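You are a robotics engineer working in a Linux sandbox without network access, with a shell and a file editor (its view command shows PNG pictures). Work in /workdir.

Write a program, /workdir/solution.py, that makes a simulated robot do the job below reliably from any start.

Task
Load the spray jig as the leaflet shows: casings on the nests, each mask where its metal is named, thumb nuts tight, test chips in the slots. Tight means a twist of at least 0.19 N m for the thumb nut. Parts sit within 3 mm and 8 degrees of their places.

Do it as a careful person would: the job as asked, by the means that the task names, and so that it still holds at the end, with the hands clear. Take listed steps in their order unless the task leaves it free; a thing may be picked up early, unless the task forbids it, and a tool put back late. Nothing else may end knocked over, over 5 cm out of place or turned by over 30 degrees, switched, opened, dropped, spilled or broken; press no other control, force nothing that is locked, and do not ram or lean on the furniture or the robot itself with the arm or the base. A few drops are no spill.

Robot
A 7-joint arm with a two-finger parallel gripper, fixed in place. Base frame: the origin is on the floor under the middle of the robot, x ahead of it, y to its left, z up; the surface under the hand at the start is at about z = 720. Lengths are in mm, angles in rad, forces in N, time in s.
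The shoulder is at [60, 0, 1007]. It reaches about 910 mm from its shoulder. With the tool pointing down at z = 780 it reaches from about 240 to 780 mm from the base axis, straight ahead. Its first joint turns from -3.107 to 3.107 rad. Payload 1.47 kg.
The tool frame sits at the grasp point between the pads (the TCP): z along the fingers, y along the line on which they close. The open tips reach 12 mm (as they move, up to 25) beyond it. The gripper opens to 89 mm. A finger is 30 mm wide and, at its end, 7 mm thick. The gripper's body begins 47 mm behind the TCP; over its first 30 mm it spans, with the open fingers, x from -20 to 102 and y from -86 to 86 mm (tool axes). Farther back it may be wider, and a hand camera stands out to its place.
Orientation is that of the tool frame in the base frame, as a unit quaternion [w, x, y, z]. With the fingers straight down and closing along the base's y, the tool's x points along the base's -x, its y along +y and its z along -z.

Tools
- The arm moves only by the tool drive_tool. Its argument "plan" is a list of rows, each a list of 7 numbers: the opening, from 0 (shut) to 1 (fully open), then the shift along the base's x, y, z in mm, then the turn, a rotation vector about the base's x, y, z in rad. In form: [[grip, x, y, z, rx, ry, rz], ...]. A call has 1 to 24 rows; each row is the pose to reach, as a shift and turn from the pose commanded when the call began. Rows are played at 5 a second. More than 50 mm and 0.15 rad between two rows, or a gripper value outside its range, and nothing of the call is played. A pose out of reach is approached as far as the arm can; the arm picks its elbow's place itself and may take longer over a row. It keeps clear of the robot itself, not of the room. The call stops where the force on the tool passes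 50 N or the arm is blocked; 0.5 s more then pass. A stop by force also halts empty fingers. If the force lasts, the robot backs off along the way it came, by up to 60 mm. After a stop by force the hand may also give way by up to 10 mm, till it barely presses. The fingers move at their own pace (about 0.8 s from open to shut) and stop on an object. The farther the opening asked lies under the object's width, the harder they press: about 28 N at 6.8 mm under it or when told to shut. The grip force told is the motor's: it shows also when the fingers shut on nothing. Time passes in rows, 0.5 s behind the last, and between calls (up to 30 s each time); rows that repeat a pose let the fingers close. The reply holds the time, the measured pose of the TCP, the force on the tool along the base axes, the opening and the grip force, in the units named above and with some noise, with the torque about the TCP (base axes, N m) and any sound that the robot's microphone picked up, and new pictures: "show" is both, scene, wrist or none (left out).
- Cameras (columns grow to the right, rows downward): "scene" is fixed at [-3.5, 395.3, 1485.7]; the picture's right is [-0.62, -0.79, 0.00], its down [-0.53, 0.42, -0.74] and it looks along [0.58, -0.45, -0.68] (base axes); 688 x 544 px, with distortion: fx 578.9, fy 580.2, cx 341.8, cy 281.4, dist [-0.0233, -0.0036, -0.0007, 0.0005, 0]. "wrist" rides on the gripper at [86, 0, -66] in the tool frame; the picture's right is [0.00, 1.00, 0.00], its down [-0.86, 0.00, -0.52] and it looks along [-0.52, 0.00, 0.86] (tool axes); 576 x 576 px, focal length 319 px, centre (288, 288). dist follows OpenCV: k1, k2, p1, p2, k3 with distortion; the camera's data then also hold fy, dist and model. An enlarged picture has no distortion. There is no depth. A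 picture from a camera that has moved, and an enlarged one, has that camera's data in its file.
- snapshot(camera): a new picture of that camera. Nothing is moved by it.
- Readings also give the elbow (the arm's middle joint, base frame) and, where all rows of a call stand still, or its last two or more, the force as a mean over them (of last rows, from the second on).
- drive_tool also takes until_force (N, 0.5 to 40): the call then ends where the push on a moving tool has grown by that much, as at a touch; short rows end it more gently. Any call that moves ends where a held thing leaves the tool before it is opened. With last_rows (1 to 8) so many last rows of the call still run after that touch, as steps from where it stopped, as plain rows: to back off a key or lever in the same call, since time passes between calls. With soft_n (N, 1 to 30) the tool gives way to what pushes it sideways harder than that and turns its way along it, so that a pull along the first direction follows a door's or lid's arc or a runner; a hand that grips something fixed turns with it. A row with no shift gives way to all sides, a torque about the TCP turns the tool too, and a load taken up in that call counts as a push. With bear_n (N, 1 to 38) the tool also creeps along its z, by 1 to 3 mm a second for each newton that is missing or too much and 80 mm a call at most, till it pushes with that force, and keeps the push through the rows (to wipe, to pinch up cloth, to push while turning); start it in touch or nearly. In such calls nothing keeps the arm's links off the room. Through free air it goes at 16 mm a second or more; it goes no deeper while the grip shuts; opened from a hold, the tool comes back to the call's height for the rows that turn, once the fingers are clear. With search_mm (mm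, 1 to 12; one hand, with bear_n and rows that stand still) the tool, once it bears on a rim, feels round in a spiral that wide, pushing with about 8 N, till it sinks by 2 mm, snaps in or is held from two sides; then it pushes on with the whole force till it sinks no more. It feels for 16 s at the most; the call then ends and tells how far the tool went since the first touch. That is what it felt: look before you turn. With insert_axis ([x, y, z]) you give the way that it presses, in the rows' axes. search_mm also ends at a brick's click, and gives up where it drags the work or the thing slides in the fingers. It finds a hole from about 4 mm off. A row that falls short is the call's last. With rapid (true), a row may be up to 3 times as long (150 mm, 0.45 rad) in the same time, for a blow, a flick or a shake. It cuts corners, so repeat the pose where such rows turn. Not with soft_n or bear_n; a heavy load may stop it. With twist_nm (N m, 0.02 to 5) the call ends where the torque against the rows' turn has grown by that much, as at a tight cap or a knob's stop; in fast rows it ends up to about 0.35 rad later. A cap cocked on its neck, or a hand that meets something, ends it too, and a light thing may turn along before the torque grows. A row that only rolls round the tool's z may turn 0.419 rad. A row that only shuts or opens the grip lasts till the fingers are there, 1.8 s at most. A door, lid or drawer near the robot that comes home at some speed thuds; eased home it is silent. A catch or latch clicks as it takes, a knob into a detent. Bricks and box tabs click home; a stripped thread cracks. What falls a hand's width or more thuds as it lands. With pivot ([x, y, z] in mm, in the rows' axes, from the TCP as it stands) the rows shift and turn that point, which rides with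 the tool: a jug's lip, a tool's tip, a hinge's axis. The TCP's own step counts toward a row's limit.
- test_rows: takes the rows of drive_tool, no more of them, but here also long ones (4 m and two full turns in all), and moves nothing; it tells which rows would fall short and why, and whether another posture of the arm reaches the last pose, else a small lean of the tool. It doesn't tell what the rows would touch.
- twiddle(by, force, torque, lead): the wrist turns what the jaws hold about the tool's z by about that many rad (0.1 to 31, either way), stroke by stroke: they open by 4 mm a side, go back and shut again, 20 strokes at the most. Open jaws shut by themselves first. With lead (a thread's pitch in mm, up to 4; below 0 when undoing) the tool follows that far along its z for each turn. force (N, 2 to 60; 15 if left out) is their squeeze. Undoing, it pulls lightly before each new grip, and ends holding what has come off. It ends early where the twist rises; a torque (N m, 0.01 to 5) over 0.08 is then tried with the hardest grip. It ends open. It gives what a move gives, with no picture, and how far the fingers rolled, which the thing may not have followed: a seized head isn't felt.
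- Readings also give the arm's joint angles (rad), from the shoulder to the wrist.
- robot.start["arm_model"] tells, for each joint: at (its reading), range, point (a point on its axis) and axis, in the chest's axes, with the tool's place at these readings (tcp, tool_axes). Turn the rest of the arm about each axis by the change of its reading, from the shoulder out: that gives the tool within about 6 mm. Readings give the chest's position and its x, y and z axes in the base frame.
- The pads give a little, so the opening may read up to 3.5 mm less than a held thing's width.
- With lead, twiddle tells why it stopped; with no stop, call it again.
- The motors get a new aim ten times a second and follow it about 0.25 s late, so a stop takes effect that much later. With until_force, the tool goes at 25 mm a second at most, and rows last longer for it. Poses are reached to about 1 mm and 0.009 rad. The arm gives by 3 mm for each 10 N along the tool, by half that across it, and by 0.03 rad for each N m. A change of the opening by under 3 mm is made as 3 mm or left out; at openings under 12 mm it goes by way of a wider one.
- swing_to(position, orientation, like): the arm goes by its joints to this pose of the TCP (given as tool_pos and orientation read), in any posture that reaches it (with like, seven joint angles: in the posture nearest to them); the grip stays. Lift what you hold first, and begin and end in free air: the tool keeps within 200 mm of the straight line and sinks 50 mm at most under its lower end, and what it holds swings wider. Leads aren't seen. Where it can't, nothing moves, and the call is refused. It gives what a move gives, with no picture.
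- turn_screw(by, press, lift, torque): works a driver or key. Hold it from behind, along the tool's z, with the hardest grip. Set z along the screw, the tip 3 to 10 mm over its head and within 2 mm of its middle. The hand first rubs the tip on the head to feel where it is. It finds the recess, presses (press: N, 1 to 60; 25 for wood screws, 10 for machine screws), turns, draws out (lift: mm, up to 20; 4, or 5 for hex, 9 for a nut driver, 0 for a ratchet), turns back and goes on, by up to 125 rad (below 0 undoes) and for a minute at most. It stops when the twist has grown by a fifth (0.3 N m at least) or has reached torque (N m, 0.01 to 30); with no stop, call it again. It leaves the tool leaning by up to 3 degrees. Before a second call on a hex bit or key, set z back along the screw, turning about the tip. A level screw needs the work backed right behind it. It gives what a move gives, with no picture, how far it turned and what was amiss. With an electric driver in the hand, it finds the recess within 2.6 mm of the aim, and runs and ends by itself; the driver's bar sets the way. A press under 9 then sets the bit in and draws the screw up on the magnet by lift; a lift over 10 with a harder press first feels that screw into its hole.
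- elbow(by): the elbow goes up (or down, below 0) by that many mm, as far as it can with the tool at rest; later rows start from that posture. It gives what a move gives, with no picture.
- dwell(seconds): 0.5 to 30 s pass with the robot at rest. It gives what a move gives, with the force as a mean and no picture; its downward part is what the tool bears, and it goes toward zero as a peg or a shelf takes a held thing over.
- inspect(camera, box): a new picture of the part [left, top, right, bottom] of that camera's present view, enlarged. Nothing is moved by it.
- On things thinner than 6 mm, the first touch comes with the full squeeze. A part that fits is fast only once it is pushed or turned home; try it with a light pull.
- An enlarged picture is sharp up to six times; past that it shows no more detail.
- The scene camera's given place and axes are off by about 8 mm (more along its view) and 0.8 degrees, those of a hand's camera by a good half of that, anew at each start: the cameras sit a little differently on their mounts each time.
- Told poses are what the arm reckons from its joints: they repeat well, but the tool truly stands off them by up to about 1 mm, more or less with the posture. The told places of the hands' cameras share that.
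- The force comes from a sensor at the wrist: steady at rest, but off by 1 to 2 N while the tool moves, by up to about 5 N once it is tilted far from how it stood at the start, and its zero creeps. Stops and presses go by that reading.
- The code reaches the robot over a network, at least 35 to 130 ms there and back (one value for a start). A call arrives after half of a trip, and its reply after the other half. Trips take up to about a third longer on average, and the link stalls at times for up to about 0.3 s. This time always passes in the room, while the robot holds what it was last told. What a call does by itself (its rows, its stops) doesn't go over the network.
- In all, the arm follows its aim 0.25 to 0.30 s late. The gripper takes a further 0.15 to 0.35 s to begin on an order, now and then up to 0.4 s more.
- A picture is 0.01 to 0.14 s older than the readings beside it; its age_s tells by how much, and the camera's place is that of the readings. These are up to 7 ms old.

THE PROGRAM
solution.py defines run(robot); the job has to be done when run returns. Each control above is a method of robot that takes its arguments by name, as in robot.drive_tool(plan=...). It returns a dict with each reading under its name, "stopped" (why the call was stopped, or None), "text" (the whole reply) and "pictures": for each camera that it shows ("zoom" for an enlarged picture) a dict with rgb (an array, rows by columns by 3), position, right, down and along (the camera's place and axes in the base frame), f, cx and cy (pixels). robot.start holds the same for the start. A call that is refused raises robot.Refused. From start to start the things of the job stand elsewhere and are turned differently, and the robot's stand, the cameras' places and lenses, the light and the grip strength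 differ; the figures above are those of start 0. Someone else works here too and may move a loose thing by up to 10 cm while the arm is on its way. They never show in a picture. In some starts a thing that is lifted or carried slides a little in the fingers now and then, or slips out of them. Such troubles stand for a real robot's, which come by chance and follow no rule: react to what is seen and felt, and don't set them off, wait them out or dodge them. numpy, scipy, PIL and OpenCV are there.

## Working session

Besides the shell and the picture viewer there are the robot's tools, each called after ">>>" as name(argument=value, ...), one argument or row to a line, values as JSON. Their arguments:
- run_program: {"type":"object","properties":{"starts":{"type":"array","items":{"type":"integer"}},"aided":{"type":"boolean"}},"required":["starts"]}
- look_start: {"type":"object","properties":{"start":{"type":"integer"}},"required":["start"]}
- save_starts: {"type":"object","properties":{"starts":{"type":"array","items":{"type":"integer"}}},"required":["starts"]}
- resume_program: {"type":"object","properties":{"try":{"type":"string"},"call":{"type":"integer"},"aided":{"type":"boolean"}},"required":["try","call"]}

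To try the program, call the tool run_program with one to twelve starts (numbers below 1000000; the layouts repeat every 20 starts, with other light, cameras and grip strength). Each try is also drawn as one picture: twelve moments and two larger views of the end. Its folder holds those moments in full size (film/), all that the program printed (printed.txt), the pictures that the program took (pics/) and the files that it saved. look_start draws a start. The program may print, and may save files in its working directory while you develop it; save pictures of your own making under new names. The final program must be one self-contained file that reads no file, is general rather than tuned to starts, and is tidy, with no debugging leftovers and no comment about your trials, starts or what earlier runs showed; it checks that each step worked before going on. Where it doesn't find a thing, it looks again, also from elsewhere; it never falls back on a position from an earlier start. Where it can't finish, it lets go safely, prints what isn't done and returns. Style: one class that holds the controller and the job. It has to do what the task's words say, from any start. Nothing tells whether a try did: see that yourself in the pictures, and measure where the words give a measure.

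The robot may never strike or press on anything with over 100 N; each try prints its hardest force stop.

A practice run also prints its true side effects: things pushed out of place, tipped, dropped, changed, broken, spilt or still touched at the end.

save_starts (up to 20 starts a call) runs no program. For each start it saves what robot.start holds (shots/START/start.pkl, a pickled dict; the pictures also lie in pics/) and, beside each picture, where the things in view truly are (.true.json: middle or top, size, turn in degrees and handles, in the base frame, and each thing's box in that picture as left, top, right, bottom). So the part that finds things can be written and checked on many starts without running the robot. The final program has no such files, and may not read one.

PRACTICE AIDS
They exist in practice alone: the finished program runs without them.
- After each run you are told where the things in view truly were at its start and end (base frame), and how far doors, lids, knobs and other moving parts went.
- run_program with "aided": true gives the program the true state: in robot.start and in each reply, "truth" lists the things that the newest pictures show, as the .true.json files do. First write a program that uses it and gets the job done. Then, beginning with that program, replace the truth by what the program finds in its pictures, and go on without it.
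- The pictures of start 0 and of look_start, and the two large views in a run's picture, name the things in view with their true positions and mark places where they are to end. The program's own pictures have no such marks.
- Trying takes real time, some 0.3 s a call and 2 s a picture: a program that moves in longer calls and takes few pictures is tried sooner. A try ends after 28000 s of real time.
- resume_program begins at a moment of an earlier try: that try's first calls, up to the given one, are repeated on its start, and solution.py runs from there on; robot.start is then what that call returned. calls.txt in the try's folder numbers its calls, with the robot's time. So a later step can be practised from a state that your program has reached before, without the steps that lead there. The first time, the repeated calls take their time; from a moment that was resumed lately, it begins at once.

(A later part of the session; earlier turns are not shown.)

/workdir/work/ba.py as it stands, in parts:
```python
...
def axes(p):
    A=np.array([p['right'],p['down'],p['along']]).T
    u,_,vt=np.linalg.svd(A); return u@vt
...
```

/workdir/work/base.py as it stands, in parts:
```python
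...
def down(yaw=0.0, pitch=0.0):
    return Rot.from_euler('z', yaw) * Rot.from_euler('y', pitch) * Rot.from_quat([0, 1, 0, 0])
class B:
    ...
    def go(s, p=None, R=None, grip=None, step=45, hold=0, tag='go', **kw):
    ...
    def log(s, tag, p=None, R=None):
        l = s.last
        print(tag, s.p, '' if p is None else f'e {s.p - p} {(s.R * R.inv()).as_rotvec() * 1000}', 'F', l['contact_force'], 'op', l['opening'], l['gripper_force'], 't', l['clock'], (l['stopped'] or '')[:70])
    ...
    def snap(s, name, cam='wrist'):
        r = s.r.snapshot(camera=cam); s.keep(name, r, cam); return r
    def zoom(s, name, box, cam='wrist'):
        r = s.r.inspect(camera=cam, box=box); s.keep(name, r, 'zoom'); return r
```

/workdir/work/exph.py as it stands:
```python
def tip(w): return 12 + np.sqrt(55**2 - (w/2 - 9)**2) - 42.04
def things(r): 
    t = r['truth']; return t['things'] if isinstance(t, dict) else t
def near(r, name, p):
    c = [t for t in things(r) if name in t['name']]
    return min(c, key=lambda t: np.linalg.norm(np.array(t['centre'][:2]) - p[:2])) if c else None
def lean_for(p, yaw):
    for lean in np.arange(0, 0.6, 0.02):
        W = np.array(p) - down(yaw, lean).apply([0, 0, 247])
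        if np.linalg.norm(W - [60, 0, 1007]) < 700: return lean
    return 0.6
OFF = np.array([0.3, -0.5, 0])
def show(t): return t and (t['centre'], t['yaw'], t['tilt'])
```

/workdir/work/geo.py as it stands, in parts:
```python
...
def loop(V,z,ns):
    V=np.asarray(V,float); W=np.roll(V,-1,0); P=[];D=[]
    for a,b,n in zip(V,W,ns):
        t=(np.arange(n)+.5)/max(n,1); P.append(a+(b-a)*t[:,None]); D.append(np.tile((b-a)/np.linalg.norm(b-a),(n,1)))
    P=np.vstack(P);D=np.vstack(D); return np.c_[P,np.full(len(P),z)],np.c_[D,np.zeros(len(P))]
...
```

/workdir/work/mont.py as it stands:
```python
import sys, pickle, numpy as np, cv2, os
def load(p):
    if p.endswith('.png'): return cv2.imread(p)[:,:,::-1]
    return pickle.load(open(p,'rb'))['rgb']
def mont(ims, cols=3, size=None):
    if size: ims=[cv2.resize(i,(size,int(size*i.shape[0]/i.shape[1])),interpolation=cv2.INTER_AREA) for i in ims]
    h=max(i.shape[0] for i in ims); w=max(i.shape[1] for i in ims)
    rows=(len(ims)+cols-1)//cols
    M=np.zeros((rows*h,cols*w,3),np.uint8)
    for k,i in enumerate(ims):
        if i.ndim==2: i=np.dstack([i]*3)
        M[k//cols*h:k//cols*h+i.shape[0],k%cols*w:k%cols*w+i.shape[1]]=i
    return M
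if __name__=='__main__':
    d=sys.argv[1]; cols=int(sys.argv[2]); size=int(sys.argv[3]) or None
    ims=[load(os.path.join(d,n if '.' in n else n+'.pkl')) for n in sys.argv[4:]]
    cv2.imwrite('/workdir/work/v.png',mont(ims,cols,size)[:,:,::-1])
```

View /workdir/work/v.png

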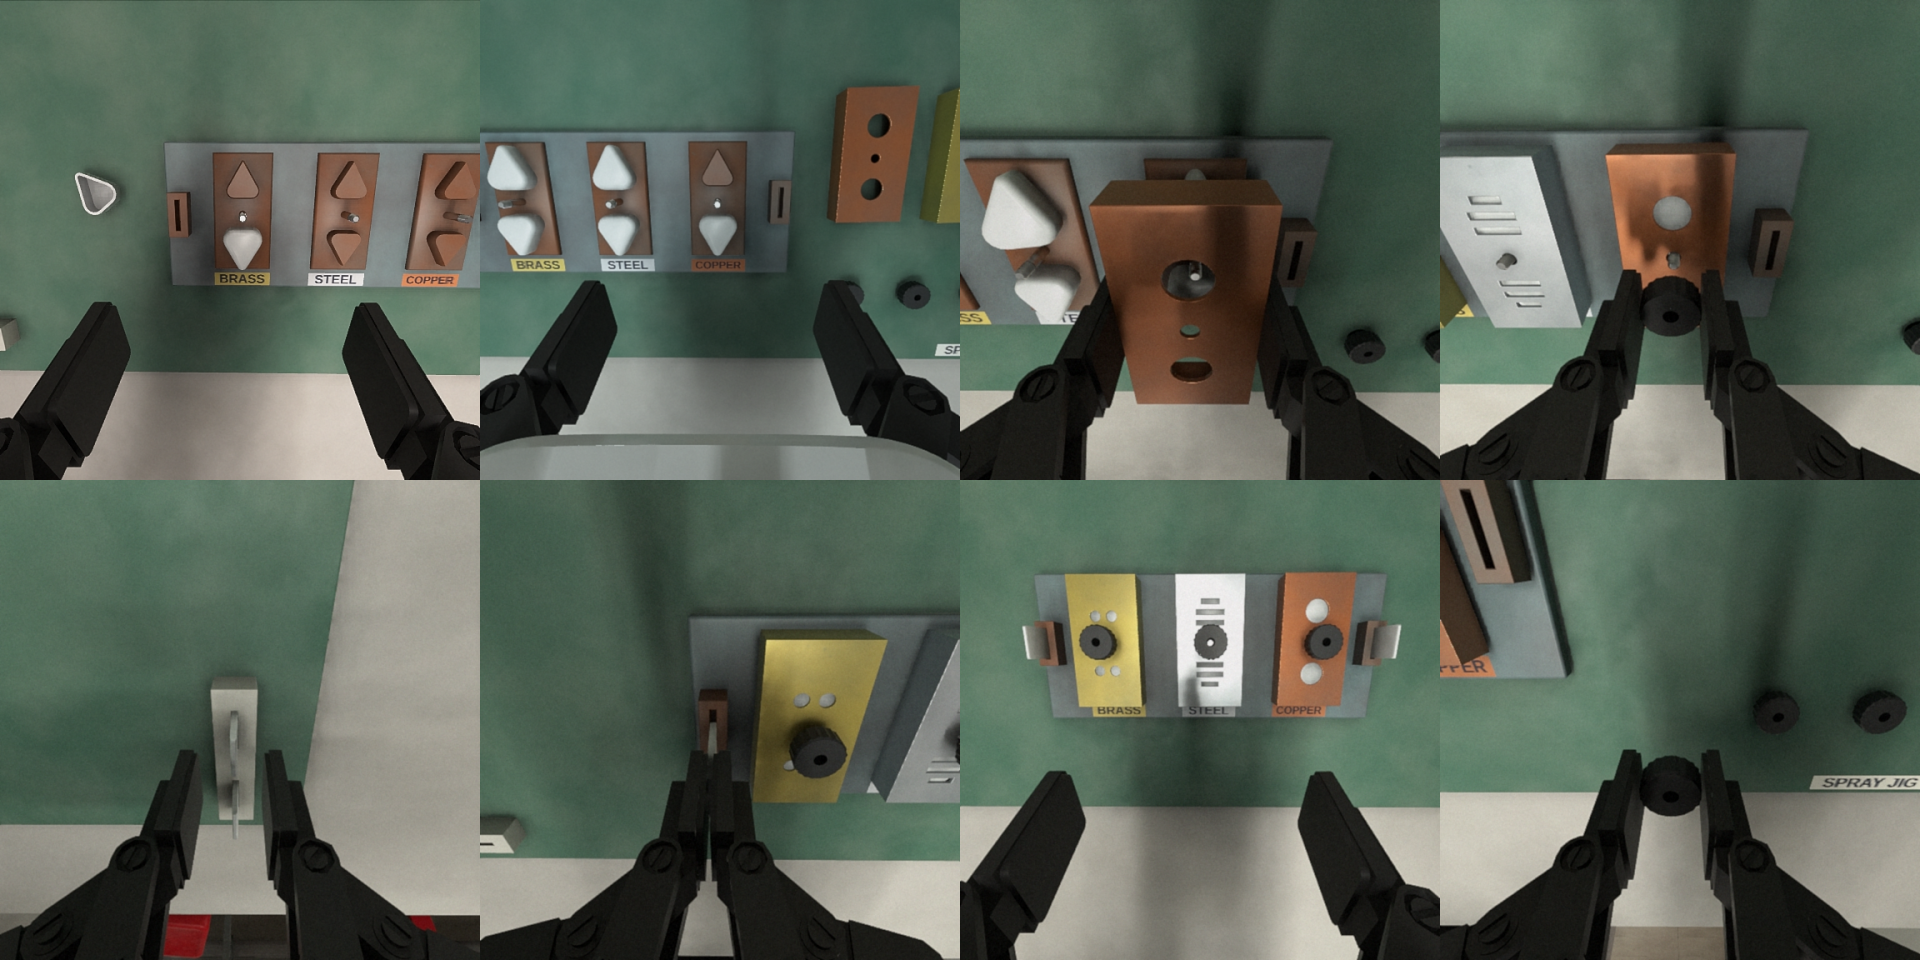

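```bash
cd /workdir && cat > work/vis.py <<'E'
"""Load the spray jig in the leaflet's order: casings, masks, thumb nuts, test chips.

Things are found by matching their outlines in the hand camera's pictures. Poses are
4 x 4 matrices; lengths are in mm, angles in rad.
"""
from itertools import permutations, product
from types import SimpleNamespace

import cv2
import numpy as np
from numpy.linalg import inv, norm
from scipy.spatial.transform import Rotation

X, Y, Z = np.eye(3)


# ---------------------------------------------------------------- geometry

def pose(shift=(0, 0, 0), turn=(0, 0, 0)):
    matrix = np.eye(4)
    matrix[:3, :3] = cv2.Rodrigues(np.array(turn, float))[0]
    matrix[:3, 3] = shift
    return matrix


def frame(origin, y, z):
    """The pose whose z axis lies along z and whose y axis is nearest to y."""
    z = unit(z)
    x = unit(np.cross(y, z))
    matrix = pose(origin)
    matrix[:3, :3] = np.column_stack([x, np.cross(z, x), z])
    return matrix


def unit(vectors):
    return vectors / (norm(vectors, axis=-1, keepdims=True) + 1e-12)


def apply(matrix, points):
    return np.asarray(points, float) @ matrix[:3, :3].T + matrix[:3, 3]


def turn_of(matrix):
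    return Rotation.from_matrix(matrix[:3, :3]).as_rotvec()


def nudged(matrix, shift=(0, 0, 0), turn=(0, 0, 0)):
    """The pose shifted, and turned about its own origin, along the outer axes."""
    result = pose(turn=turn) @ matrix
    result[:3, 3] = matrix[:3, 3] + shift
    return result


def arc(centre, radius, z, start=0, stop=345, count=24):
    angles = np.radians(np.linspace(start, stop, count))
    return np.column_stack([centre[0] + radius * np.cos(angles),
                            centre[1] + radius * np.sin(angles), np.full(count, z)])


def rectangle(centre, half_x, half_y, z):
    signs = ((1, 1), (-1, 1), (-1, -1), (1, -1))
    return np.array([[centre[0] + i * half_x, centre[1] + j * half_y, z] for i, j in signs], float)


def block(centre, half_x, half_y, bottom, top):
    return np.vstack([rectangle(centre, half_x, half_y, z) for z in (bottom, top)])


# ---------------------------------------------------------------- the things

def shape(name, solids, marks=(), **traits):
    """Convex solids, and marks: loops on them, each with the side from which it shows."""
    points = np.vstack(solids)
    return SimpleNamespace(name=name, solids=solids, marks=marks, points=points,
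                           radius=norm(points, axis=1).max(), **traits)


def casing_ring(inset, z):
    return np.vstack([arc((13.5, 0), 4 - inset, z, -60, 60, 7),
                      arc((-8.5, 7), 9 - inset, z, 60, 180, 7),
                      arc((-8.5, -7), 9 - inset, z, 180, 300, 7)])


def mask_shape(metal, colour):
    marks = [(rectangle((0, 0), 51.7, 26.85, 11), Z), (arc((0, 0), 3.6, 11), Z),
             (rectangle((0, 0), 49.5, 24.5, -11), -Z)]
    return shape(metal + " mask", [block((0, 0), 51.7, 26.85, -11, 11)], marks, colour=colour)


# A colour is the log of the brightness, of red to green and of blue to green, each
# against the mat's, with how far the brightness may stray.
CASING = shape(
    "casing",
    [np.vstack([casing_ring(*level) for level in ((0, -7.5), (0, 3.35), (1, 6.25), (3.3, 7.5))])],
    [(casing_ring(2, -7.5), -Z)], colour=(0.45, 0.25, 0.12, 0.3))
MASKS = [mask_shape("copper", (0, 0.67, -0.17, 0.8)), mask_shape("brass", (0.1, 0.35, -0.45, 0.8)),
         mask_shape("steel", (0.1, 0.22, 0.13, 0.8))]
NUT = shape(
    "thumb nut", [np.vstack([arc((0, 0), 12.9, z) for z in (-8, 8)])],
    [(arc((0, 0), 3.2, 8 * side), side * Z) for side in (1, -1)], colour=(-1.0, 0.24, 0.14, 0.5))
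CHIP = shape("test chip", [block((0, 0), 12, 1.5, -20, 20)], colour=(0.3, 0.24, 0.12, 0.5))
HOLDER = shape("chip holder", [block((0, 0), 50, 12, -9, 9)], colour=(0.4, 0.27, 0.09, 0.35))

STATIONS = (-85, 0, 85)
SLOTS = (-137.2, 137.2)
LABEL_X = -60.15


def jig_shape():
    """The jig stands on the mat, its origin under the middle stud and its y along the row."""
    solids, marks = [block((-4.8, 0), 62, 149, 0, 10.2)], []
    for y in STATIONS:
        solids.append(block((0, y), 49.2, 24.2, 10.2, 13.1))
        corner = arc((19.55, 6.95), 5.3, 24.5, 60, 180, 7)
        nest = np.vstack([(42, 0, 24.5), corner, corner[::-1] * (1, -1, 1)])
        marks += [nest * (side, 1, 1) + y * Y for side in (1, -1)]
        marks += [rectangle((LABEL_X, y), 6.3, 25.2, 10.2), arc((0, y), 2.25, 39)]
    for y in SLOTS:
        marks += [rectangle((0, y), 18, 8, 25.7), rectangle((0, y), 12.26, 1.63, 25.7)]
    return shape("jig", solids, [(loop, Z) for loop in marks])


JIG = jig_shape()


def reach_of_tips(opening):
    """How far the finger tips stand beyond the TCP; they swing on links as they open."""
    return np.sqrt(55 ** 2 - (opening / 2 - 9) ** 2) - 30.04


def finger_solids(opening):
    tip, inner = reach_of_tips(opening), opening / 2
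    sections = ((tip, 7), (tip - 30, 14), (tip - 45, 36), (-47, 72 - inner / 1.5))
    finger = np.vstack([rectangle((0, inner + thick / 2), 15, thick / 2, z) for z, thick in sections])
    return [finger[part] * (1, side, 1) for side in (1, -1) for part in (slice(8), slice(4, 16))]


# ---------------------------------------------------------------- pictures

def make_view(picture, camera):
    rgb = cv2.GaussianBlur(picture["rgb"].astype(np.float32), (0, 0), 0.8)
    red, green, blue = cv2.split(rgb)
    tones = np.dstack([0.3 * red + 0.59 * green + 0.11 * blue, 2.5 * (red - green), 2 * (blue - green)])
    return SimpleNamespace(rgb=rgb, tones=tones, camera=camera, f=picture["f"],
                           centre=np.array([picture["cx"], picture["cy"]]) - 0.5,
                           clear=np.ones(rgb.shape[:2], np.uint8))


def pixels(view, points):
    """Where points given in the camera's axes show."""
    return view.f * points[..., :2] / np.maximum(points[..., 2:], 1) + view.centre


def project(view, points):
    return pixels(view, apply(inv(view.camera), points))


def onto_level(view, uv, z):
    """The points at height z that these pixels show."""
    uv = np.atleast_2d(uv)
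    rays = np.column_stack([(uv - view.centre) / view.f, np.ones(len(uv))]) @ view.camera[:3, :3].T
    return view.camera[:3, 3] + rays * (z - view.camera[2, 3]) / rays[:, 2:]


def sample(image, uv, border=cv2.BORDER_REPLICATE):
    return cv2.remap(image, uv.astype(np.float32), None, cv2.INTER_LINEAR, borderMode=border)


def covered(view, solids, margin=0):
    """The pixels that these convex solids (base frame) cover."""
    image = np.zeros(view.clear.shape, np.uint8)
    for solid in solids:
        uv = np.clip(project(view, solid), -4000, 4000).round().astype(np.int32)
        cv2.fillConvexPoly(image, cv2.convexHull(uv), 1)
    return cv2.dilate(image, np.ones((2 * margin + 1,) * 2, np.uint8)) > 0


def without(view, solids):
    """The same view, blind to where these solids show."""
    return SimpleNamespace(**{**vars(view), "clear": view.clear * ~covered(view, solids, 3)})


def greens(view):
    red, green, blue = cv2.split(view.rgb)
    return (green > 1.1 * red + 1) & (green > 1.03 * blue + 1) & (green < 1.7 * red)


def colours(view):
    """Each pixel's colour against the mat's, which takes out the light and the camera's cast."""
    if not hasattr(view, "colours"):
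        logs = np.log(view.rgb + 2)
        mat = greens(view)
        logs -= np.median(logs[mat] if mat.any() else logs[0], axis=0)
        view.colours = np.dstack([logs[..., 1], logs[..., 0] - logs[..., 1], logs[..., 2] - logs[..., 1]])
    return view.colours


def colour_gap(colour, wanted):
    return norm((colour - np.array(wanted[:3], np.float32)) / (wanted[3], 0.11, 0.11), axis=-1)


def colour_of(view, solids):
    inside = covered(view, solids) & (view.clear > 0)
    return np.median(colours(view)[inside], axis=0) if inside.any() else np.zeros(3)


def outline(kind, eye, spacing):
    """Points and tangents along the edges of a thing, seen from eye (in the thing's axes)."""
    gaze = unit(-eye)
    across = unit(np.cross(gaze, (0.31, 0.95, 0.04)))
    basis = np.column_stack([across, np.cross(gaze, across), gaze])
    loops = [loop for loop, side in kind.marks if unit(eye - loop[0]) @ side > 0.3]
    for solid in kind.solids:
        seen = (solid - eye) @ basis
        flat = (1000 * seen[:, :2] / seen[:, 2:]).astype(np.float32)
        loops.append(solid[cv2.convexHull(flat, returnPoints=False)[:, 0]])
    starts = np.vstack(loops)
    runs = np.vstack([np.roll(loop, -1, axis=0) for loop in loops]) - starts
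    lengths = norm(runs @ basis[:, :2], axis=1) + 1e-9
    ends = np.cumsum(lengths)
    steps = np.arange(min(spacing, ends[-1]) / 2, ends[-1], spacing)
    edge = np.searchsorted(ends, steps)
    share = 1 - (ends[edge] - steps) / lengths[edge]
    return starts[edge] + runs[edge] * share[:, None], unit(runs[edge])


def find_edges(view, uv, along, reach):
    """Look across each outline point for the nearest clear edge: offset in pixels, contrast."""
    across = along[:, ::-1] * (-1, 1)
    steps = np.arange(-np.ceil(reach) - 1.5, np.ceil(reach) + 1.6, 0.5)
    grid = uv[:, None] + across[:, None] * steps[:, None]
    profile = sum(sample(view.tones, grid + side * along[:, None]) for side in (-1.5, 0, 1.5)) / 3
    slope = norm(profile[:, 2:] - profile[:, :-2], axis=2)
    left, middle, right, steps = slope[:, :-2], slope[:, 1:-1], slope[:, 2:], steps[2:-2]
    contrast = middle / (profile[:, 2:-2, 0] + 25)
    merit = np.sqrt(contrast) * (middle > left) * (middle >= right) * np.exp(-0.7 * (steps / reach) ** 2)
    best = np.arange(len(uv)), merit.argmax(axis=1)
    bend = np.minimum(left[best] - 2 * middle[best] + right[best], -1e-6)
    offset = steps[best[1]] + np.clip(0.25 * (left[best] - right[best]) / bend, -0.25, 0.25)
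    return offset, contrast[best] * (merit[best] > 0)


def observe(view, kind, placed, reach):
    """Pair the outline of a thing (pose in the camera's axes) with edges up to reach mm away."""
    points, tangents = outline(kind, inv(placed)[:3, 3], np.clip(kind.radius / 18, 1.2, 3))
    seen = apply(placed, points)
    uv = pixels(view, seen)
    along = unit(pixels(view, apply(placed, points + 0.1 * tangents)) - uv)
    pixel = max(np.median(seen[:, 2]), 30) / view.f
    offset, contrast = find_edges(view, uv, along, max(1.5, reach / pixel))
    across = along[:, ::-1] * (-1, 1)
    clear = sample(view.clear, uv[None], cv2.BORDER_CONSTANT)[0] > 0
    return SimpleNamespace(points=points, across=across, uv=uv + across * offset[:, None], pixel=pixel,
                           gap=offset * pixel, clear=clear,
                           weight=clear * np.clip(contrast / 0.02 - 0.5, 0, 1))


def adjust(views, kind, placing, spread, reach):
    """Find the values, each about 0 +- spread, with which placing(index, values) lays the
    outline on the edges in the views. Also gives the share of the outline that is borne out."""
    spread = np.array(spread, float)
    free = np.flatnonzero(spread)
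    values = np.zeros(len(spread))
    for span in np.geomspace(reach, 0.6, 6):
        found = [observe(view, kind, placing(i, values), span) for i, view in enumerate(views)]

        def gaps(trial):
            return np.concatenate([
                ((pixels(view, apply(placing(i, trial), seen.points)) - seen.uv) * seen.across).sum(axis=1)
                * seen.pixel for i, (view, seen) in enumerate(zip(views, found))])

        gap = gaps(values)
        slopes = np.column_stack([gaps(values + step) - gap for step in np.diag(spread / 1000)[free]]) * 1000
        trust = np.concatenate([seen.weight for seen in found]) / 0.4 ** 2
        change = np.zeros(len(free))
        for _ in range(4):
            weighted = slopes.T * (trust / (1 + ((gap + slopes @ change) / (0.35 * span)) ** 2))
            change = -np.linalg.solve(weighted @ slopes + np.eye(len(free)),
                                      weighted @ gap + values[free] / spread[free])
        values[free] += change * spread[free]
    found = [observe(view, kind, placing(i, values), 0.6) for i, view in enumerate(views)]
    agreed = sum((seen.weight * np.exp(-(seen.gap / (0.6 + 0.7 * seen.pixel)) ** 4)).sum() for seen in found)
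    return values, agreed / sum(max(seen.clear.sum(), 0.6 * len(seen.clear)) for seen in found)


def refine(views, kind, start, spread, reach=2.5, axes=np.eye(4)):
    """The best pose near start, and its score. The spread holds three shifts and three turns."""
    inverses = [inv(view.camera) for view in views]

    def moved(values):
        return nudged(start, axes[:3, :3] @ values[:3], axes[:3, :3] @ values[3:])

    values, score = adjust(views, kind, lambda i, values: inverses[i] @ moved(values), spread, reach)
    return moved(values), score


def scan(view, kind, guesses, reach, normal=Z):
    """Slide each of the guessed poses, which lie close together, by up to reach across the
    view. Gives (score, pose), best first; the poses stay in their planes about the normal."""
    eye, middle = view.camera[:3, 3], guesses[0][:3, 3]
    gaze = frame(eye, view.camera[:3, 1], middle - eye)
    pixel = min(kind.radius / 17, 3.5)
    focal = norm(middle - eye) / pixel
    slide, body = int(reach / pixel) + 1, int(1.2 * kind.radius / pixel) + 2
    size = 2 * (slide + body) + 1
    fine = int(np.clip(np.ceil(view.f / focal), 1, 6))
    steps = ((np.arange(size * fine) + 0.5) / fine - size / 2) / focal
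    rays = np.dstack([*np.meshgrid(steps, steps), np.ones((size * fine,) * 2)])
    uv = pixels(view, 1000 * rays @ (inv(view.camera) @ gaze)[:3, :3].T)
    patch = cv2.resize(sample(view.tones, uv), (size, size), interpolation=cv2.INTER_AREA)
    clear = sample(view.clear, uv[fine // 2::fine, fine // 2::fine], cv2.BORDER_CONSTANT) > 0

    slope = cv2.Sobel(patch, -1, 1, 0) + 1j * cv2.Sobel(patch, -1, 0, 1)
    edge = (slope ** 2).sum(axis=2) / (8 * (patch[..., 0] + 25)) ** 2
    edge /= np.abs(edge) + 0.035 ** 2
    ways = np.exp(-2j * np.pi * np.arange(12) / 12)[:, None, None]
    merit = np.where(clear, np.clip((edge * ways).real * 1.5 - 0.4, 0, 1), 0.3).astype(np.float32)
    windows = np.lib.stride_tricks.sliding_window_view(merit, (2 * slide + 1,) * 2, axis=(1, 2))

    results, to_gaze = [], inv(gaze)
    for guess in guesses:
        points, tangents = outline(kind, apply(inv(guess), eye), 2 * pixel)
        here, ahead = (seen[:, :2] / seen[:, 2:] * focal for seen in
                       (apply(to_gaze @ guess, points + step * tangents) for step in (0, 0.1)))
        way = np.round(np.arctan2(*(ahead - here).T[::-1]) * 12 / np.pi + 6).astype(int) % 12
        column, row = np.clip(here.round().astype(int) + body, 0, 2 * body).T
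        scores = windows[way, row, column].mean(axis=0)
        row, column = np.unravel_index(scores.argmax(), scores.shape)
        ray = apply(to_gaze, guess[:3, 3])
        ray = gaze[:3, :3] @ (ray / ray[2] + np.array([column - slide, row - slide, 0]) / focal)
        place = eye + ray * ((guess[:3, 3] - eye) @ normal) / (ray @ normal)
        results.append((scores.max(), nudged(guess, place - guess[:3, 3])))
    return sorted(results, key=lambda result: -result[0])
E
cat > work/off.py <<'E'
import sys; sys.path.insert(0,'/workdir/work')
from vis import *
import pickle,time,glob
from mont import mont
np.set_printoptions(precision=2,suppress=True,linewidth=170)
def L(d,n): return pickle.load(open(f'{d}/{n}.pkl','rb'))
def tool(p):
    w,x,y,z=p['orientation']; return pose(p['tool_pos'],Rotation.from_quat([x,y,z,w]).as_rotvec())
M0=frame((86.5,0,-67),np.array([-0.856,0,-0.517]),np.array([-0.517,0,0.856]))
def V(d,n,M=M0):
    p=L(d,n); T=tool(p); v=make_view(p,T@M); v=without(v,[apply(T,s) for s in finger_solids(p['opening'])]); v.tool=T; v.p=p; return v
def draw(v,items,crop=None,s=1,size=None):
    im=(255*(v.rgb/255.)**0.7).astype(np.uint8); im[v.clear==0]=im[v.clear==0]*0.8+(40,0,0)
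    im=cv2.resize(im,None,fx=s,fy=s,interpolation=cv2.INTER_CUBIC)
    for kind,T in items:
        o=observe(v,kind,inv(v.camera)@T,0.6); uv=project(v,apply(T,o.points))
        for (u,w),g,wt in zip(uv,o.gap,o.weight):
            u,w=int(round((u+.5)*s-.5)),int(round((w+.5)*s-.5))
            if 0<=u<im.shape[1] and 0<=w<im.shape[0]: im[w:w+1+(s>1),u:u+1+(s>1)]=(0,255,255) if wt>.5 and abs(g)<0.6+.7*o.pixel else (255,0,0)
    if crop is not None:
        u,w=(project(v,items[0][1][:3,3])*s).astype(int); c=crop*s; im=np.pad(im,((c,c),(c,c),(0,0))); u=np.clip(u,0,im.shape[1]-2*c); w=np.clip(w,0,im.shape[0]-2*c); im=im[w:w+2*c,u:u+2*c]
    return im
def out(ims,cols,size=None): cv2.imwrite('/workdir/work/v.png',mont(ims,cols,size)[:,:,::-1])
def pp(T): return np.r_[T[:3,3],np.degrees(Rotation.from_matrix(T[:3,:3]).as_euler('xyz'))]
E
cat > work/t1.py <<'E'
from off import *
cal={}; ims=[]
for d in sorted(glob.glob('runs/008_start*')):
    t=time.time(); v=V(d,'ov0'); best=[]
    for z in (-20,0,20):
        r=scan(v,JIG,[pose((625,-95,725+z),a*Z) for a in np.arange(0,2*np.pi,0.06)],120)
        best+=[(s,T) for s,T in r[:3]]
    best.sort(key=lambda r:-r[0])
    fits=[refine([v],JIG,T@pose(turn=a*Z),(10,10,15,0.01,0.01,0.05),6) for s,T in best[:2] for a in (0,np.pi)]
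    J,sc=max(fits,key=lambda f:f[1]); t1=time.time()-t
    vs=[V(d,n) for n in ('ov0','cal0','cal1','cal2','cal3')]
    def placing(i,x): return inv(vs[i].camera@pose(x[4:7],x[7:]))@nudged(J,x[:3],x[3]*Z)
    x,s2=adjust(vs,JIG,placing,(10,10,15,.03,6,6,6,.012,.012,.012),6)
    J2=nudged(J,x[:3],x[3]*Z); M=M0@pose(x[4:7],x[7:]); cal[d]=(J2,M)
    print(d[9:],round(best[0][0],2),np.array([f[1] for f in fits]),pp(J),'|',pp(J2),round(s2,2),x[4:7],x[7:]*1000,round(t1,1),round(time.time()-t,1))
    if len(ims)<3: ims.append(draw(V(d,'cal2' if ims else 'c0near',M),[(JIG,J2)]))
pickle.dump(cal,open('work/cal.pkl','wb')); out(ims,3)
E
python3 work/t1.py
```

```text
start1 0.78 [0.97 0.72 0.97 0.72] [ 633.1  -103.58  732.83   -0.57    0.26    0.09] | [ 629.97 -105.21  728.18   -0.57    0.26    0.79] 0.92 [2.88 2.42 5.46] [  1.37  -0.35 -11.38] 0.6 0.7
start12 0.87 [0.97 0.7  0.97 0.7 ] [ 636.19 -104.88  723.73   -0.58   -0.43    0.26] | [ 629.65 -105.25  727.64   -0.58   -0.43    0.5 ] 0.86 [ 2.28  3.22 -2.83] [-12.25  -4.2   -4.18] 0.5 0.7
start2 0.85 [0.97 0.72 0.97 0.72] [ 630.06 -105.85  721.07    0.53    0.3     0.16] | [ 629.55 -104.07  727.53    0.53    0.3    -0.28] 0.91 [-4.    2.37 -5.43] [1.62 4.47 7.27] 0.6 0.7
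start3 0.77 [0.96 0.7  0.96 0.7 ] [ 636.12 -110.04  733.35   -0.2    -0.28   -0.2 ] | [ 634.96 -110.63  725.78   -0.2    -0.28   -0.5 ] 0.72 [ 2.54 -1.68  6.24] [-3.79 -7.52  3.63] 0.5 0.6
start4 0.8 [0.97 0.7  0.97 0.7 ] [ 629.17 -104.73  733.57   -0.5     0.17    0.03] | [ 630.14 -104.29  727.55   -0.5     0.17    1.01] 0.9 [ 0.7  -2.31  5.92] [ -0.05   1.04 -15.6 ] 0.5 0.7
start5 0.84 [0.96 0.73 0.96 0.73] [ 630.04 -106.89  720.35   -0.62    0.     -0.13] | [ 630.01 -105.13  728.03   -0.62    0.      0.5 ] 0.91 [ 0.16  1.29 -7.54] [ -1.94  -2.29 -10.62] 0.5 0.6
start7 0.85 [0.96 0.74 0.96 0.75] [ 634.86 -103.72  727.65    0.05   -0.34    0.06] | [ 629.94 -105.71  727.87    0.05   -0.34   -0.49] 0.95 [1.93 2.64 0.68] [-6.13 -2.5   9.4 ] 0.5 0.6
start9 0.86 [0.97 0.7  0.97 0.57] [ 631.12 -108.94  719.64   -0.17    0.17    0.47] | [ 629.99 -104.12  726.89   -0.17    0.17   -0.19] 0.95 [-4.07  3.18 -6.16] [ 2.04 -4.91 10.84] 0.5 0.6
```

```bash
cd /workdir && cat > work/t1.py <<'E'
from off import *
cal={}; ims=[]
for d in sorted(glob.glob('runs/008_start*')):
    t=time.time(); v=V(d,'ov0'); best=[]
    for z in (-20,0,20):
        r=scan(v,JIG,[pose((625,-95,725+z),a*Z) for a in np.arange(0,2*np.pi,0.06)],120)
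        best+=[(s,T) for s,T in r[:3]]
    best.sort(key=lambda r:-r[0])
    fits=[refine([v],JIG,T@pose(turn=a*Z),(10,10,15,0.01,0.01,0.05),6) for s,T in best[:2] for a in (0,np.pi)]
    J,sc=max(fits,key=lambda f:f[1]); t1=time.time()-t
    J=frame(J[:3,3],J[:3,1],Z); M=M0
    vs=[V(d,n) for n in ('ov0','cal0','cal1','cal2','cal3')]
    def placing(i,x): return inv(vs[i].tool@M@pose(x[4:7],x[7:]))@nudged(J,x[:3],x[3]*Z)
    S=[]
    for reach in (14,6,2):
        x,s2=adjust(vs,JIG,placing,(10,10,15,.03,6,6,6,.012,.012,.012),reach); S.append(s2)
        J=nudged(J,x[:3],x[3]*Z); M=M@pose(x[4:7],x[7:])
    cal[d]=(J,M)
    print(d[9:],pp(J),np.array(S),pp(inv(M0)@M),round(time.time()-t,1))
    if len(ims)<3: ims.append(draw(V(d,['cal2','c0near','p0hov'][len(ims)],M),[(JIG,J)]))
pickle.dump(cal,open('work/cal.pkl','wb')); out(ims,3)
E
python3 work/t1.py
```

```text
start1 [ 630.05 -105.17  728.16    0.      0.      0.2 ] [0.96 0.96 0.96] [ 4.63  2.7   5.59  0.17 -0.5  -0.22] 1.1
start12 [ 629.64 -105.14  727.9     0.      0.     -0.36] [0.94 0.94 0.94] [ 4.73  3.86 -2.96 -0.55 -0.87  0.4 ] 1.0
start2 [ 629.62 -104.08  727.67    0.      0.      0.35] [0.96 0.96 0.96] [-5.68  2.45 -5.3   0.12  0.69 -0.02] 1.0
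start3 [ 629.67 -105.24  727.9     0.      0.      0.04] [0.94 0.94 0.94] [-3.55  3.25  6.25 -0.32 -0.13 -0.31] 1.0
start4 [ 630.11 -104.46  727.43    0.      0.      0.45] [0.95 0.95 0.95] [ 2.14 -1.93  6.27  0.09 -0.3  -0.48] 1.0
start5 [ 630.07 -105.13  728.01    0.      0.     -0.02] [0.95 0.95 0.95] [ 1.69  1.34 -7.37 -0.07 -0.52 -0.3 ] 1.0
start7 [ 629.92 -105.69  727.78    0.      0.     -0.42] [0.96 0.96 0.96] [ 1.78  2.41  0.74 -0.4  -0.1   0.48] 1.1
start9 [ 630.02 -104.11  726.99    0.      0.     -0.33] [0.95 0.95 0.95] [-3.64  3.4  -6.2   0.16 -0.4   0.71] 1.1
```

View /workdir/work/v.png

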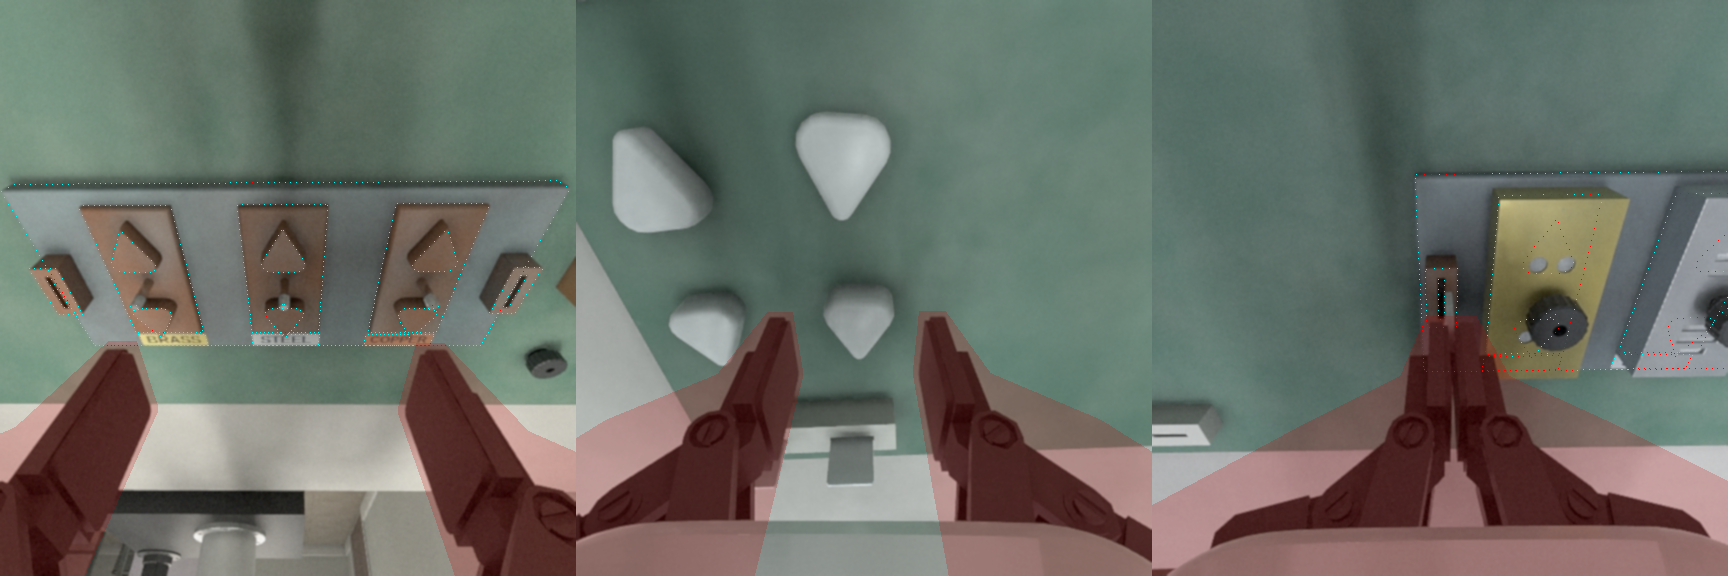

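```bash
cd /workdir && python3 - <<'E'
s=open('work/vis.py').read()
s=s.replace("sections = ((tip, 7), (tip - 30, 14), (tip - 45, 36), (-47, 72 - inner / 1.5))","sections = ((tip, 7), (tip - 32, 13), (tip - 44, 26), (-47, 55 - inner / 3.2))")
s=s.replace("""def finger_solids(opening):
""","""def hand_solids(opening):
    \"\"\"The fingers and the palm, in the tool's axes.\"\"\"
""")
s=s.replace("return [finger[part] * (1, side, 1) for side in (1, -1) for part in (slice(8), slice(4, 16))]",
"""links = [finger[first:first + 8] * (1, side, 1) for side in (1, -1) for first in (0, 4, 8)]
    return links + [rectangle((0, 0), 32, 40, -47)]""")
s+='''

def resting(kind, down, yaw, spot):
    """The pose of a thing that stands on the spot with its direction down facing the ground."""
    matrix = pose(turn=yaw * Z) @ frame((0, 0, 0), Y if abs(down[1]) < 0.8 else Z, -np.array(down)).T
    return nudged(matrix, spot - apply(matrix, kind.points)[:, 2].min() * Z)
'''
open('work/vis.py','w').write(s)
s=open('work/off.py').read().replace('finger_solids','hand_solids'); s+="\ntry: CAL=pickle.load(open('/workdir/work/cal.pkl','rb'))\nexcept Exception: pass\ndef things(p):\n    t=p['truth']; return t['things'] if isinstance(t,dict) else t\n"; open('work/off.py','w').write(s)
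E
cat > work/t2.py <<'E'
from off import *
R={}; ims=[]
for d in sorted(glob.glob('runs/008_start*')):
    J,M=CAL[d]; z=J[2,3]
    for n in ('ov1','ov2'):
        v=V(d,n,M); t=time.time(); items=[]
        for kind,span in ((CASING,360),(NUT,1),*[(m,180) for m in MASKS],(HOLDER,180)):
            like=cv2.blur((colour_gap(colours(v),kind.colour)<2).astype('f4')*v.clear,(15,15)); like=cv2.dilate(like,np.ones((45,45)))
            cands=[]
            for x in np.arange(430,830,50):
                for y in np.arange(-560,380,50):
                    spot=np.array([x,y,z]); uv=project(v,spot)
                    if sample(like,uv[None,None],cv2.BORDER_CONSTANT)[0,0]<0.4: continue
                    cands+=scan(v,kind,[resting(kind,-Z,np.radians(a),spot) for a in np.arange(0,span,10)],28)[:1]
            cands.sort(key=lambda c:-c[0]); done=[]
            for s,T in cands:
                if s<0.35 or len(done)>11: break
                if any(norm(T[:2,3]-q)<14 for q in done): continue
                done.append(T[:2,3]); T2,sc=refine([v],kind,T,(5,5,0,0,0,0.15),4)
                cg=colour_gap(colour_of(v,[apply(T2,kind.points)]),kind.colour)
                true=any(kind.name in t_['name'].replace('spray ','') and norm(T2[:2,3]-t_['centre'][:2])<3 for t_ in things(v.p)) or (kind is HOLDER and norm(T2[:2,3]-[510,255])<4)
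                R.setdefault((kind.name,true),[]).append((s,sc,cg,*T2[:2,3]))
                if sc>.7 and cg<2.5: items.append((kind,T2))
        if len(ims)<3 and (len(ims)!=1 or n=='ov2'): ims.append(draw(v,items))
    print(d,round(time.time()-t,1),end=' ')
print()
for k,v in sorted(R.items()):
    v=np.array(v)
    if k[1]: print(k,len(v),'min',v.min(0)[:3],'med',np.median(v,0)[:3],'max',v.max(0)[:3])
    else:
        w=v[v[:,2]<2.5]; print(k,len(v),len(w),*w[np.argsort(-w[:,1])[:3]])
out(ims,3)
E
python3 work/t2.py
```

```text
runs/008_start1 2.6 runs/008_start12 2.4 runs/008_start2 2.7 runs/008_start3 2.5 runs/008_start4 2.8 runs/008_start5 2.8 runs/008_start7 2.9 runs/008_start9 2.8 
('brass mask', False) 42 2 [   0.53    0.58    0.78  664.18 -375.93] [   0.53    0.54    0.79  663.74 -375.83]
('brass mask', True) 8 min [0.93 0.83 0.08] med [0.95 0.85 0.16] max [0.96 0.9  0.22]
('casing', False) 144 57 [  0.62   0.73   2.07 507.96 290.28] [   0.43    0.72    0.87  467.66 -478.43] [  0.54   0.7    2.01 509.18 289.94]
('casing', True) 48 min [0.95 0.74 0.03] med [0.98 0.98 0.15] max [0.99 1.   0.4 ]
('chip holder', np.False_) 185 118 [   0.74    0.88    1.11  615.21 -147.46] [   0.73    0.88    1.31  615.   -145.32] [   0.73    0.87    1.35  614.9  -146.92]
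('chip holder', np.True_) 7 min [0.89 0.85 0.55] med [0.92 0.89 0.94] max [0.94 0.9  1.24]
('copper mask', False) 159 49 [  0.75   0.67   2.34 631.42 -13.37] [   0.72    0.67    2.35  632.36 -114.34] [   0.69    0.67    2.47  634.39 -116.14]
('copper mask', True) 8 min [0.93 0.97 0.72] med [0.95 0.99 1.11] max [0.97 1.   1.88]
('steel mask', False) 184 116 [   0.76    0.7     2.18  631.96 -197.22] [   0.79    0.7     2.05  630.24 -197.83] [   0.76    0.68    2.19  626.78 -196.81]
('steel mask', True) 8 min [0.8  0.94 0.12] med [0.81 0.97 0.26] max [0.83 0.98 0.36]
('thumb nut', False) 22 13 [   0.38    0.68    1.84  624.75 -243.9 ] [   0.39    0.66    1.82  623.24 -242.4 ] [   0.39    0.65    1.82  635.29 -241.47]
('thumb nut', True) 24 min [0.83 0.66 0.4 ] med [0.89 0.73 0.9 ] max [0.93 0.8  1.72]
```

```bash
cd /workdir && cat > work/t3.py <<'E'
from off import *
ims=[]; R={}
KIND=dict(c=CASING,n=NUT,p=CHIP)
for d in sorted(glob.glob('runs/008_start*')):
    J,M=CAL[d]; z=J[2,3]
    for tag,kind,xy in [('c0',CASING,(585,220)),('c5',CASING,(725,290)),('m0',MASKS[0],(665,-317)),('m1',MASKS[1],(665,-402)),('m2',MASKS[2],(665,-487)),('n0',NUT,(540,-315)),('n1',NUT,(540,-377)),('n2',NUT,(540,-439))]:
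        if d.endswith('4') and tag[0] in 'mn': continue
        for w in ('pre','near'):
            v=V(d,tag+w,M)
            r=scan(v,kind,[resting(kind,-Z,np.radians(a),np.r_[xy,z]) for a in np.arange(0,1 if kind is NUT else 360,10)],10)
            T,sc=refine([v],kind,r[0][1],(5,5,0,0,0,0.15),3)
            T6,sc6=refine([v],kind,T,(5,5,5,.1,.1,0.15),2)
            R.setdefault(tag+w,[]).append(np.r_[r[0][0],sc,sc6,T[:2,3]-xy-(J[:2,3]-[630,-105]),T6[2,3]-T[2,3],np.degrees(np.arccos(T6[2,2]))])
            if d[-1] in '17' and w=='near' and tag in('c0','m1','m2','n0'): ims.append(cv2.resize(draw(v,[(kind,T)],55 if tag[0]!='m' else 165,3 if tag[0]!='m' else 1),(330,330)))
    if d[-1] in '17':
        v=V(d,'ov1',M); T,sc=refine([v],NUT,resting(NUT,-Z,0,np.r_[540,-377,z]),(5,5,0,0,0,0.15),3); ims.append(draw(v,[(NUT,T)],27,6))
for k,v in R.items(): v=np.array(v); print(k,'min',v.min(0),'med',np.median(v,0),'max',v.max(0)[3:])
out(ims,5)
E
python3 work/t3.py
```

```text
c0pre min [ 0.93  0.97  0.97 -1.4  -0.49 -0.07  0.06] med [ 0.94  1.    1.   -0.74 -0.22  0.33  0.7 ] max [0.1  0.1  0.93 1.48]
c0near min [ 0.9   0.97  0.97 -1.63 -0.64 -0.01  0.16] med [ 0.93  0.99  1.   -0.76 -0.29  0.65  0.72] max [-0.3   0.43  1.16  0.94]
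c5pre min [ 0.95  1.    1.   -0.04 -1.32 -0.27  1.01] med [0.98 1.   1.   0.38 0.07 0.34 1.72] max [0.93 0.53 0.79 3.14]
c5near min [ 0.3   0.65  0.68 -9.93 -6.58  0.32  0.84] med [ 0.96  1.    1.    0.5  -0.26  1.    1.46] max [0.91 0.24 2.25 2.32]
m0pre min [ 0.92  0.9   0.9  -0.35 -0.39  0.06  0.07] med [ 0.94  0.91  0.91  0.1  -0.16  0.5   0.15] max [0.87 0.68 0.79 0.45]
m0near min [ 0.91  0.74  0.9  -1.72 -0.91 -0.43  0.07] med [0.93 1.   1.   0.34 0.04 0.36 0.19] max [2.65 0.39 0.52 1.1 ]
m1pre min [ 0.91  0.98  0.98 -0.31 -0.41  0.27  0.14] med [ 0.93  0.99  1.    0.29 -0.01  0.94  0.31] max [0.78 0.39 1.47 0.56]
m1near min [ 0.89  0.98  0.99 -0.13 -0.57 -0.81  0.06] med [ 0.92  0.99  1.    0.34 -0.2   0.74  0.25] max [0.88 0.41 1.15 0.34]
m2pre min [ 0.93  1.    1.   -0.32 -0.24  0.25  0.2 ] med [0.95 1.   1.   0.06 0.46 0.49 0.48] max [1.29 0.94 0.98 1.09]
m2near min [ 0.88  1.    1.   -0.33 -0.42  0.06  0.21] med [ 0.91  1.    1.   -0.06 -0.13  0.4   0.32] max [1.07 0.28 0.84 0.72]
n0pre min [ 0.8   0.86  0.88 -0.1  -0.23 -3.37  3.2 ] med [ 0.86  0.87  0.9   0.76  0.2  -2.29  4.15] max [ 1.35  0.75 -1.79  5.14]
n0near min [ 0.8   0.77  0.9  -0.28 -0.46 -4.43  1.95] med [ 0.83  0.85  0.91  0.8  -0.07 -2.85  3.16] max [1.28 0.89 0.21 5.58]
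n1pre min [ 0.84  0.8   0.86  0.32 -0.3  -3.7   3.12] med [ 0.87  0.88  0.93  0.92  0.35 -2.46  3.84] max [ 1.86  1.16 -0.36  5.76]
n1near min [ 0.79  0.82  0.9   0.17 -0.27 -5.27  1.9 ] med [ 0.81  0.84  0.92  0.98  0.02 -3.3   2.75] max [ 1.68  0.44 -1.61  4.16]
n2pre min [ 0.81  0.87  0.89  0.02 -0.41 -3.71  3.91] med [ 0.84  0.88  0.92  1.3   0.34 -2.29  4.57] max [ 1.7   0.79 -1.35  5.39]
n2near min [ 0.78  0.82  0.91  0.06 -0.26 -4.26  2.25] med [ 0.85  0.84  0.93  0.86  0.01 -3.76  2.99] max [ 1.61  0.4  -0.94  4.48]
```

View /workdir/work/v.png

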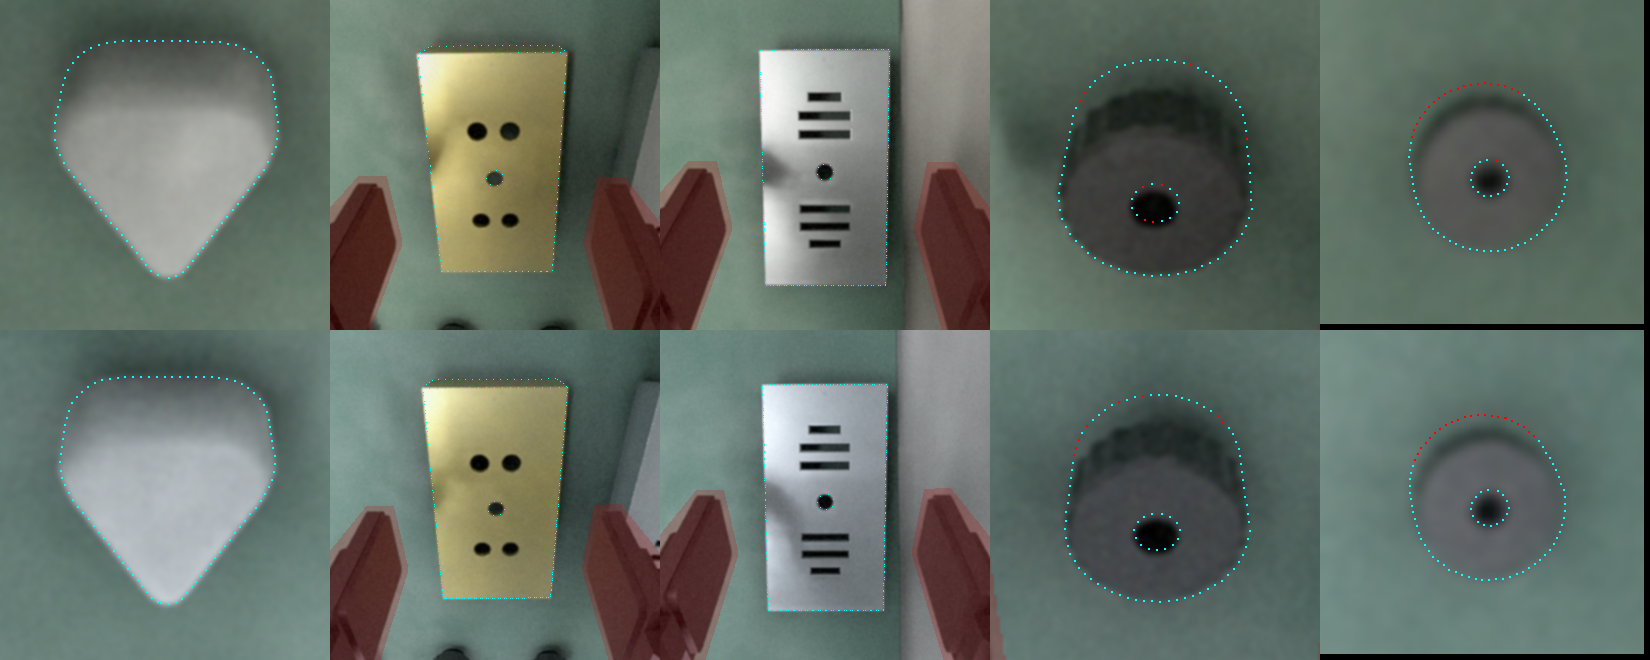

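```bash
cd /workdir && cat work/base.py work/exph.py > solution.py && cat >> solution.py <<'E'
def run(robot):
    b = B(robot); b.quiet = True
    b.go((b.p + [562, -95, 970]) / 2, down(1.6)); b.go([562, -95, 970], down(np.pi, 0.3), hold=1)
    for k,(yaw,lean,tcp) in enumerate([(np.pi,-0.55,(548,-315,800)),(np.pi,0,(530,-315,790)),(np.pi,0.55,(500,-315,830))]):
        b.go(tcp, down(yaw, lean), hold=2); r=b.snap(f'n{k}'); p=r['pictures']['wrist']
        q=np.array([540,-315,736])-p['position']; u=288+319*(q@p['right'])/(q@p['along']); v=288+319*(q@p['down'])/(q@p['along'])
        b.zoom(f'z{k}',[int(u-60),int(v-60),int(u+60),int(v+60)])
    b.go([540,-315,800],down(np.pi),grip=0.5); b.go([540.3,-315.5,756.3],step=10); b.go(grip=0.15,hold=2); b.go([540,-315,770]); b.snap('h'); b.zoom('hz',[218,280,358,420])
    b.go([540,-315,850]); b.go([540,-100,900],down(np.pi+2.0,1.2)); r=b.snap('s','scene'); p=r['pictures']['scene']
    q=b.p+b.R.apply([0,0,20])-p['position']; u=p['cx']+p['f']*(q@p['right'])/(q@p['along']); v=p['cy']+p['f']*(q@p['down'])/(q@p['along'])
    b.zoom('sz',[int(u-40),int(v-40),int(u+40),int(v+40)],'scene')
    b.go([540,-315,850],down(np.pi)); b.go([540.3,-315.5,757],step=10); b.go(grip=0.5,hold=2); b.go([540,-315,850])
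    b.go([490,230,850]); b.go([500,230,805],grip=0.42,hold=2); b.snap('p0'); b.go([510,229.5,779.5],step=10,hold=2); b.snap('p1'); b.go(grip=0.17,hold=2); b.log('g'); b.go([510,229.5,810],step=10,hold=2); b.snap('p2'); b.zoom('p2z',[208,260,368,420])
    b.go([510,229.5,830]); b.go([630,32,830],down(np.pi*1.5)); b.go([630.3,31.7,812],hold=2); b.snap('p3'); b.zoom('p3z',[198,230,378,410])
    b.go([630.3,31.7,786],step=2,until_force=4); b.log('in'); b.go(grip=0.42,hold=2); b.go([630.3,31.7,830],hold=2); b.snap('p4')
    b.go([600,-95,950],down(np.pi,0.9),grip=1,hold=2); b.snap('leaf')
E
```

```text
(no output)
```

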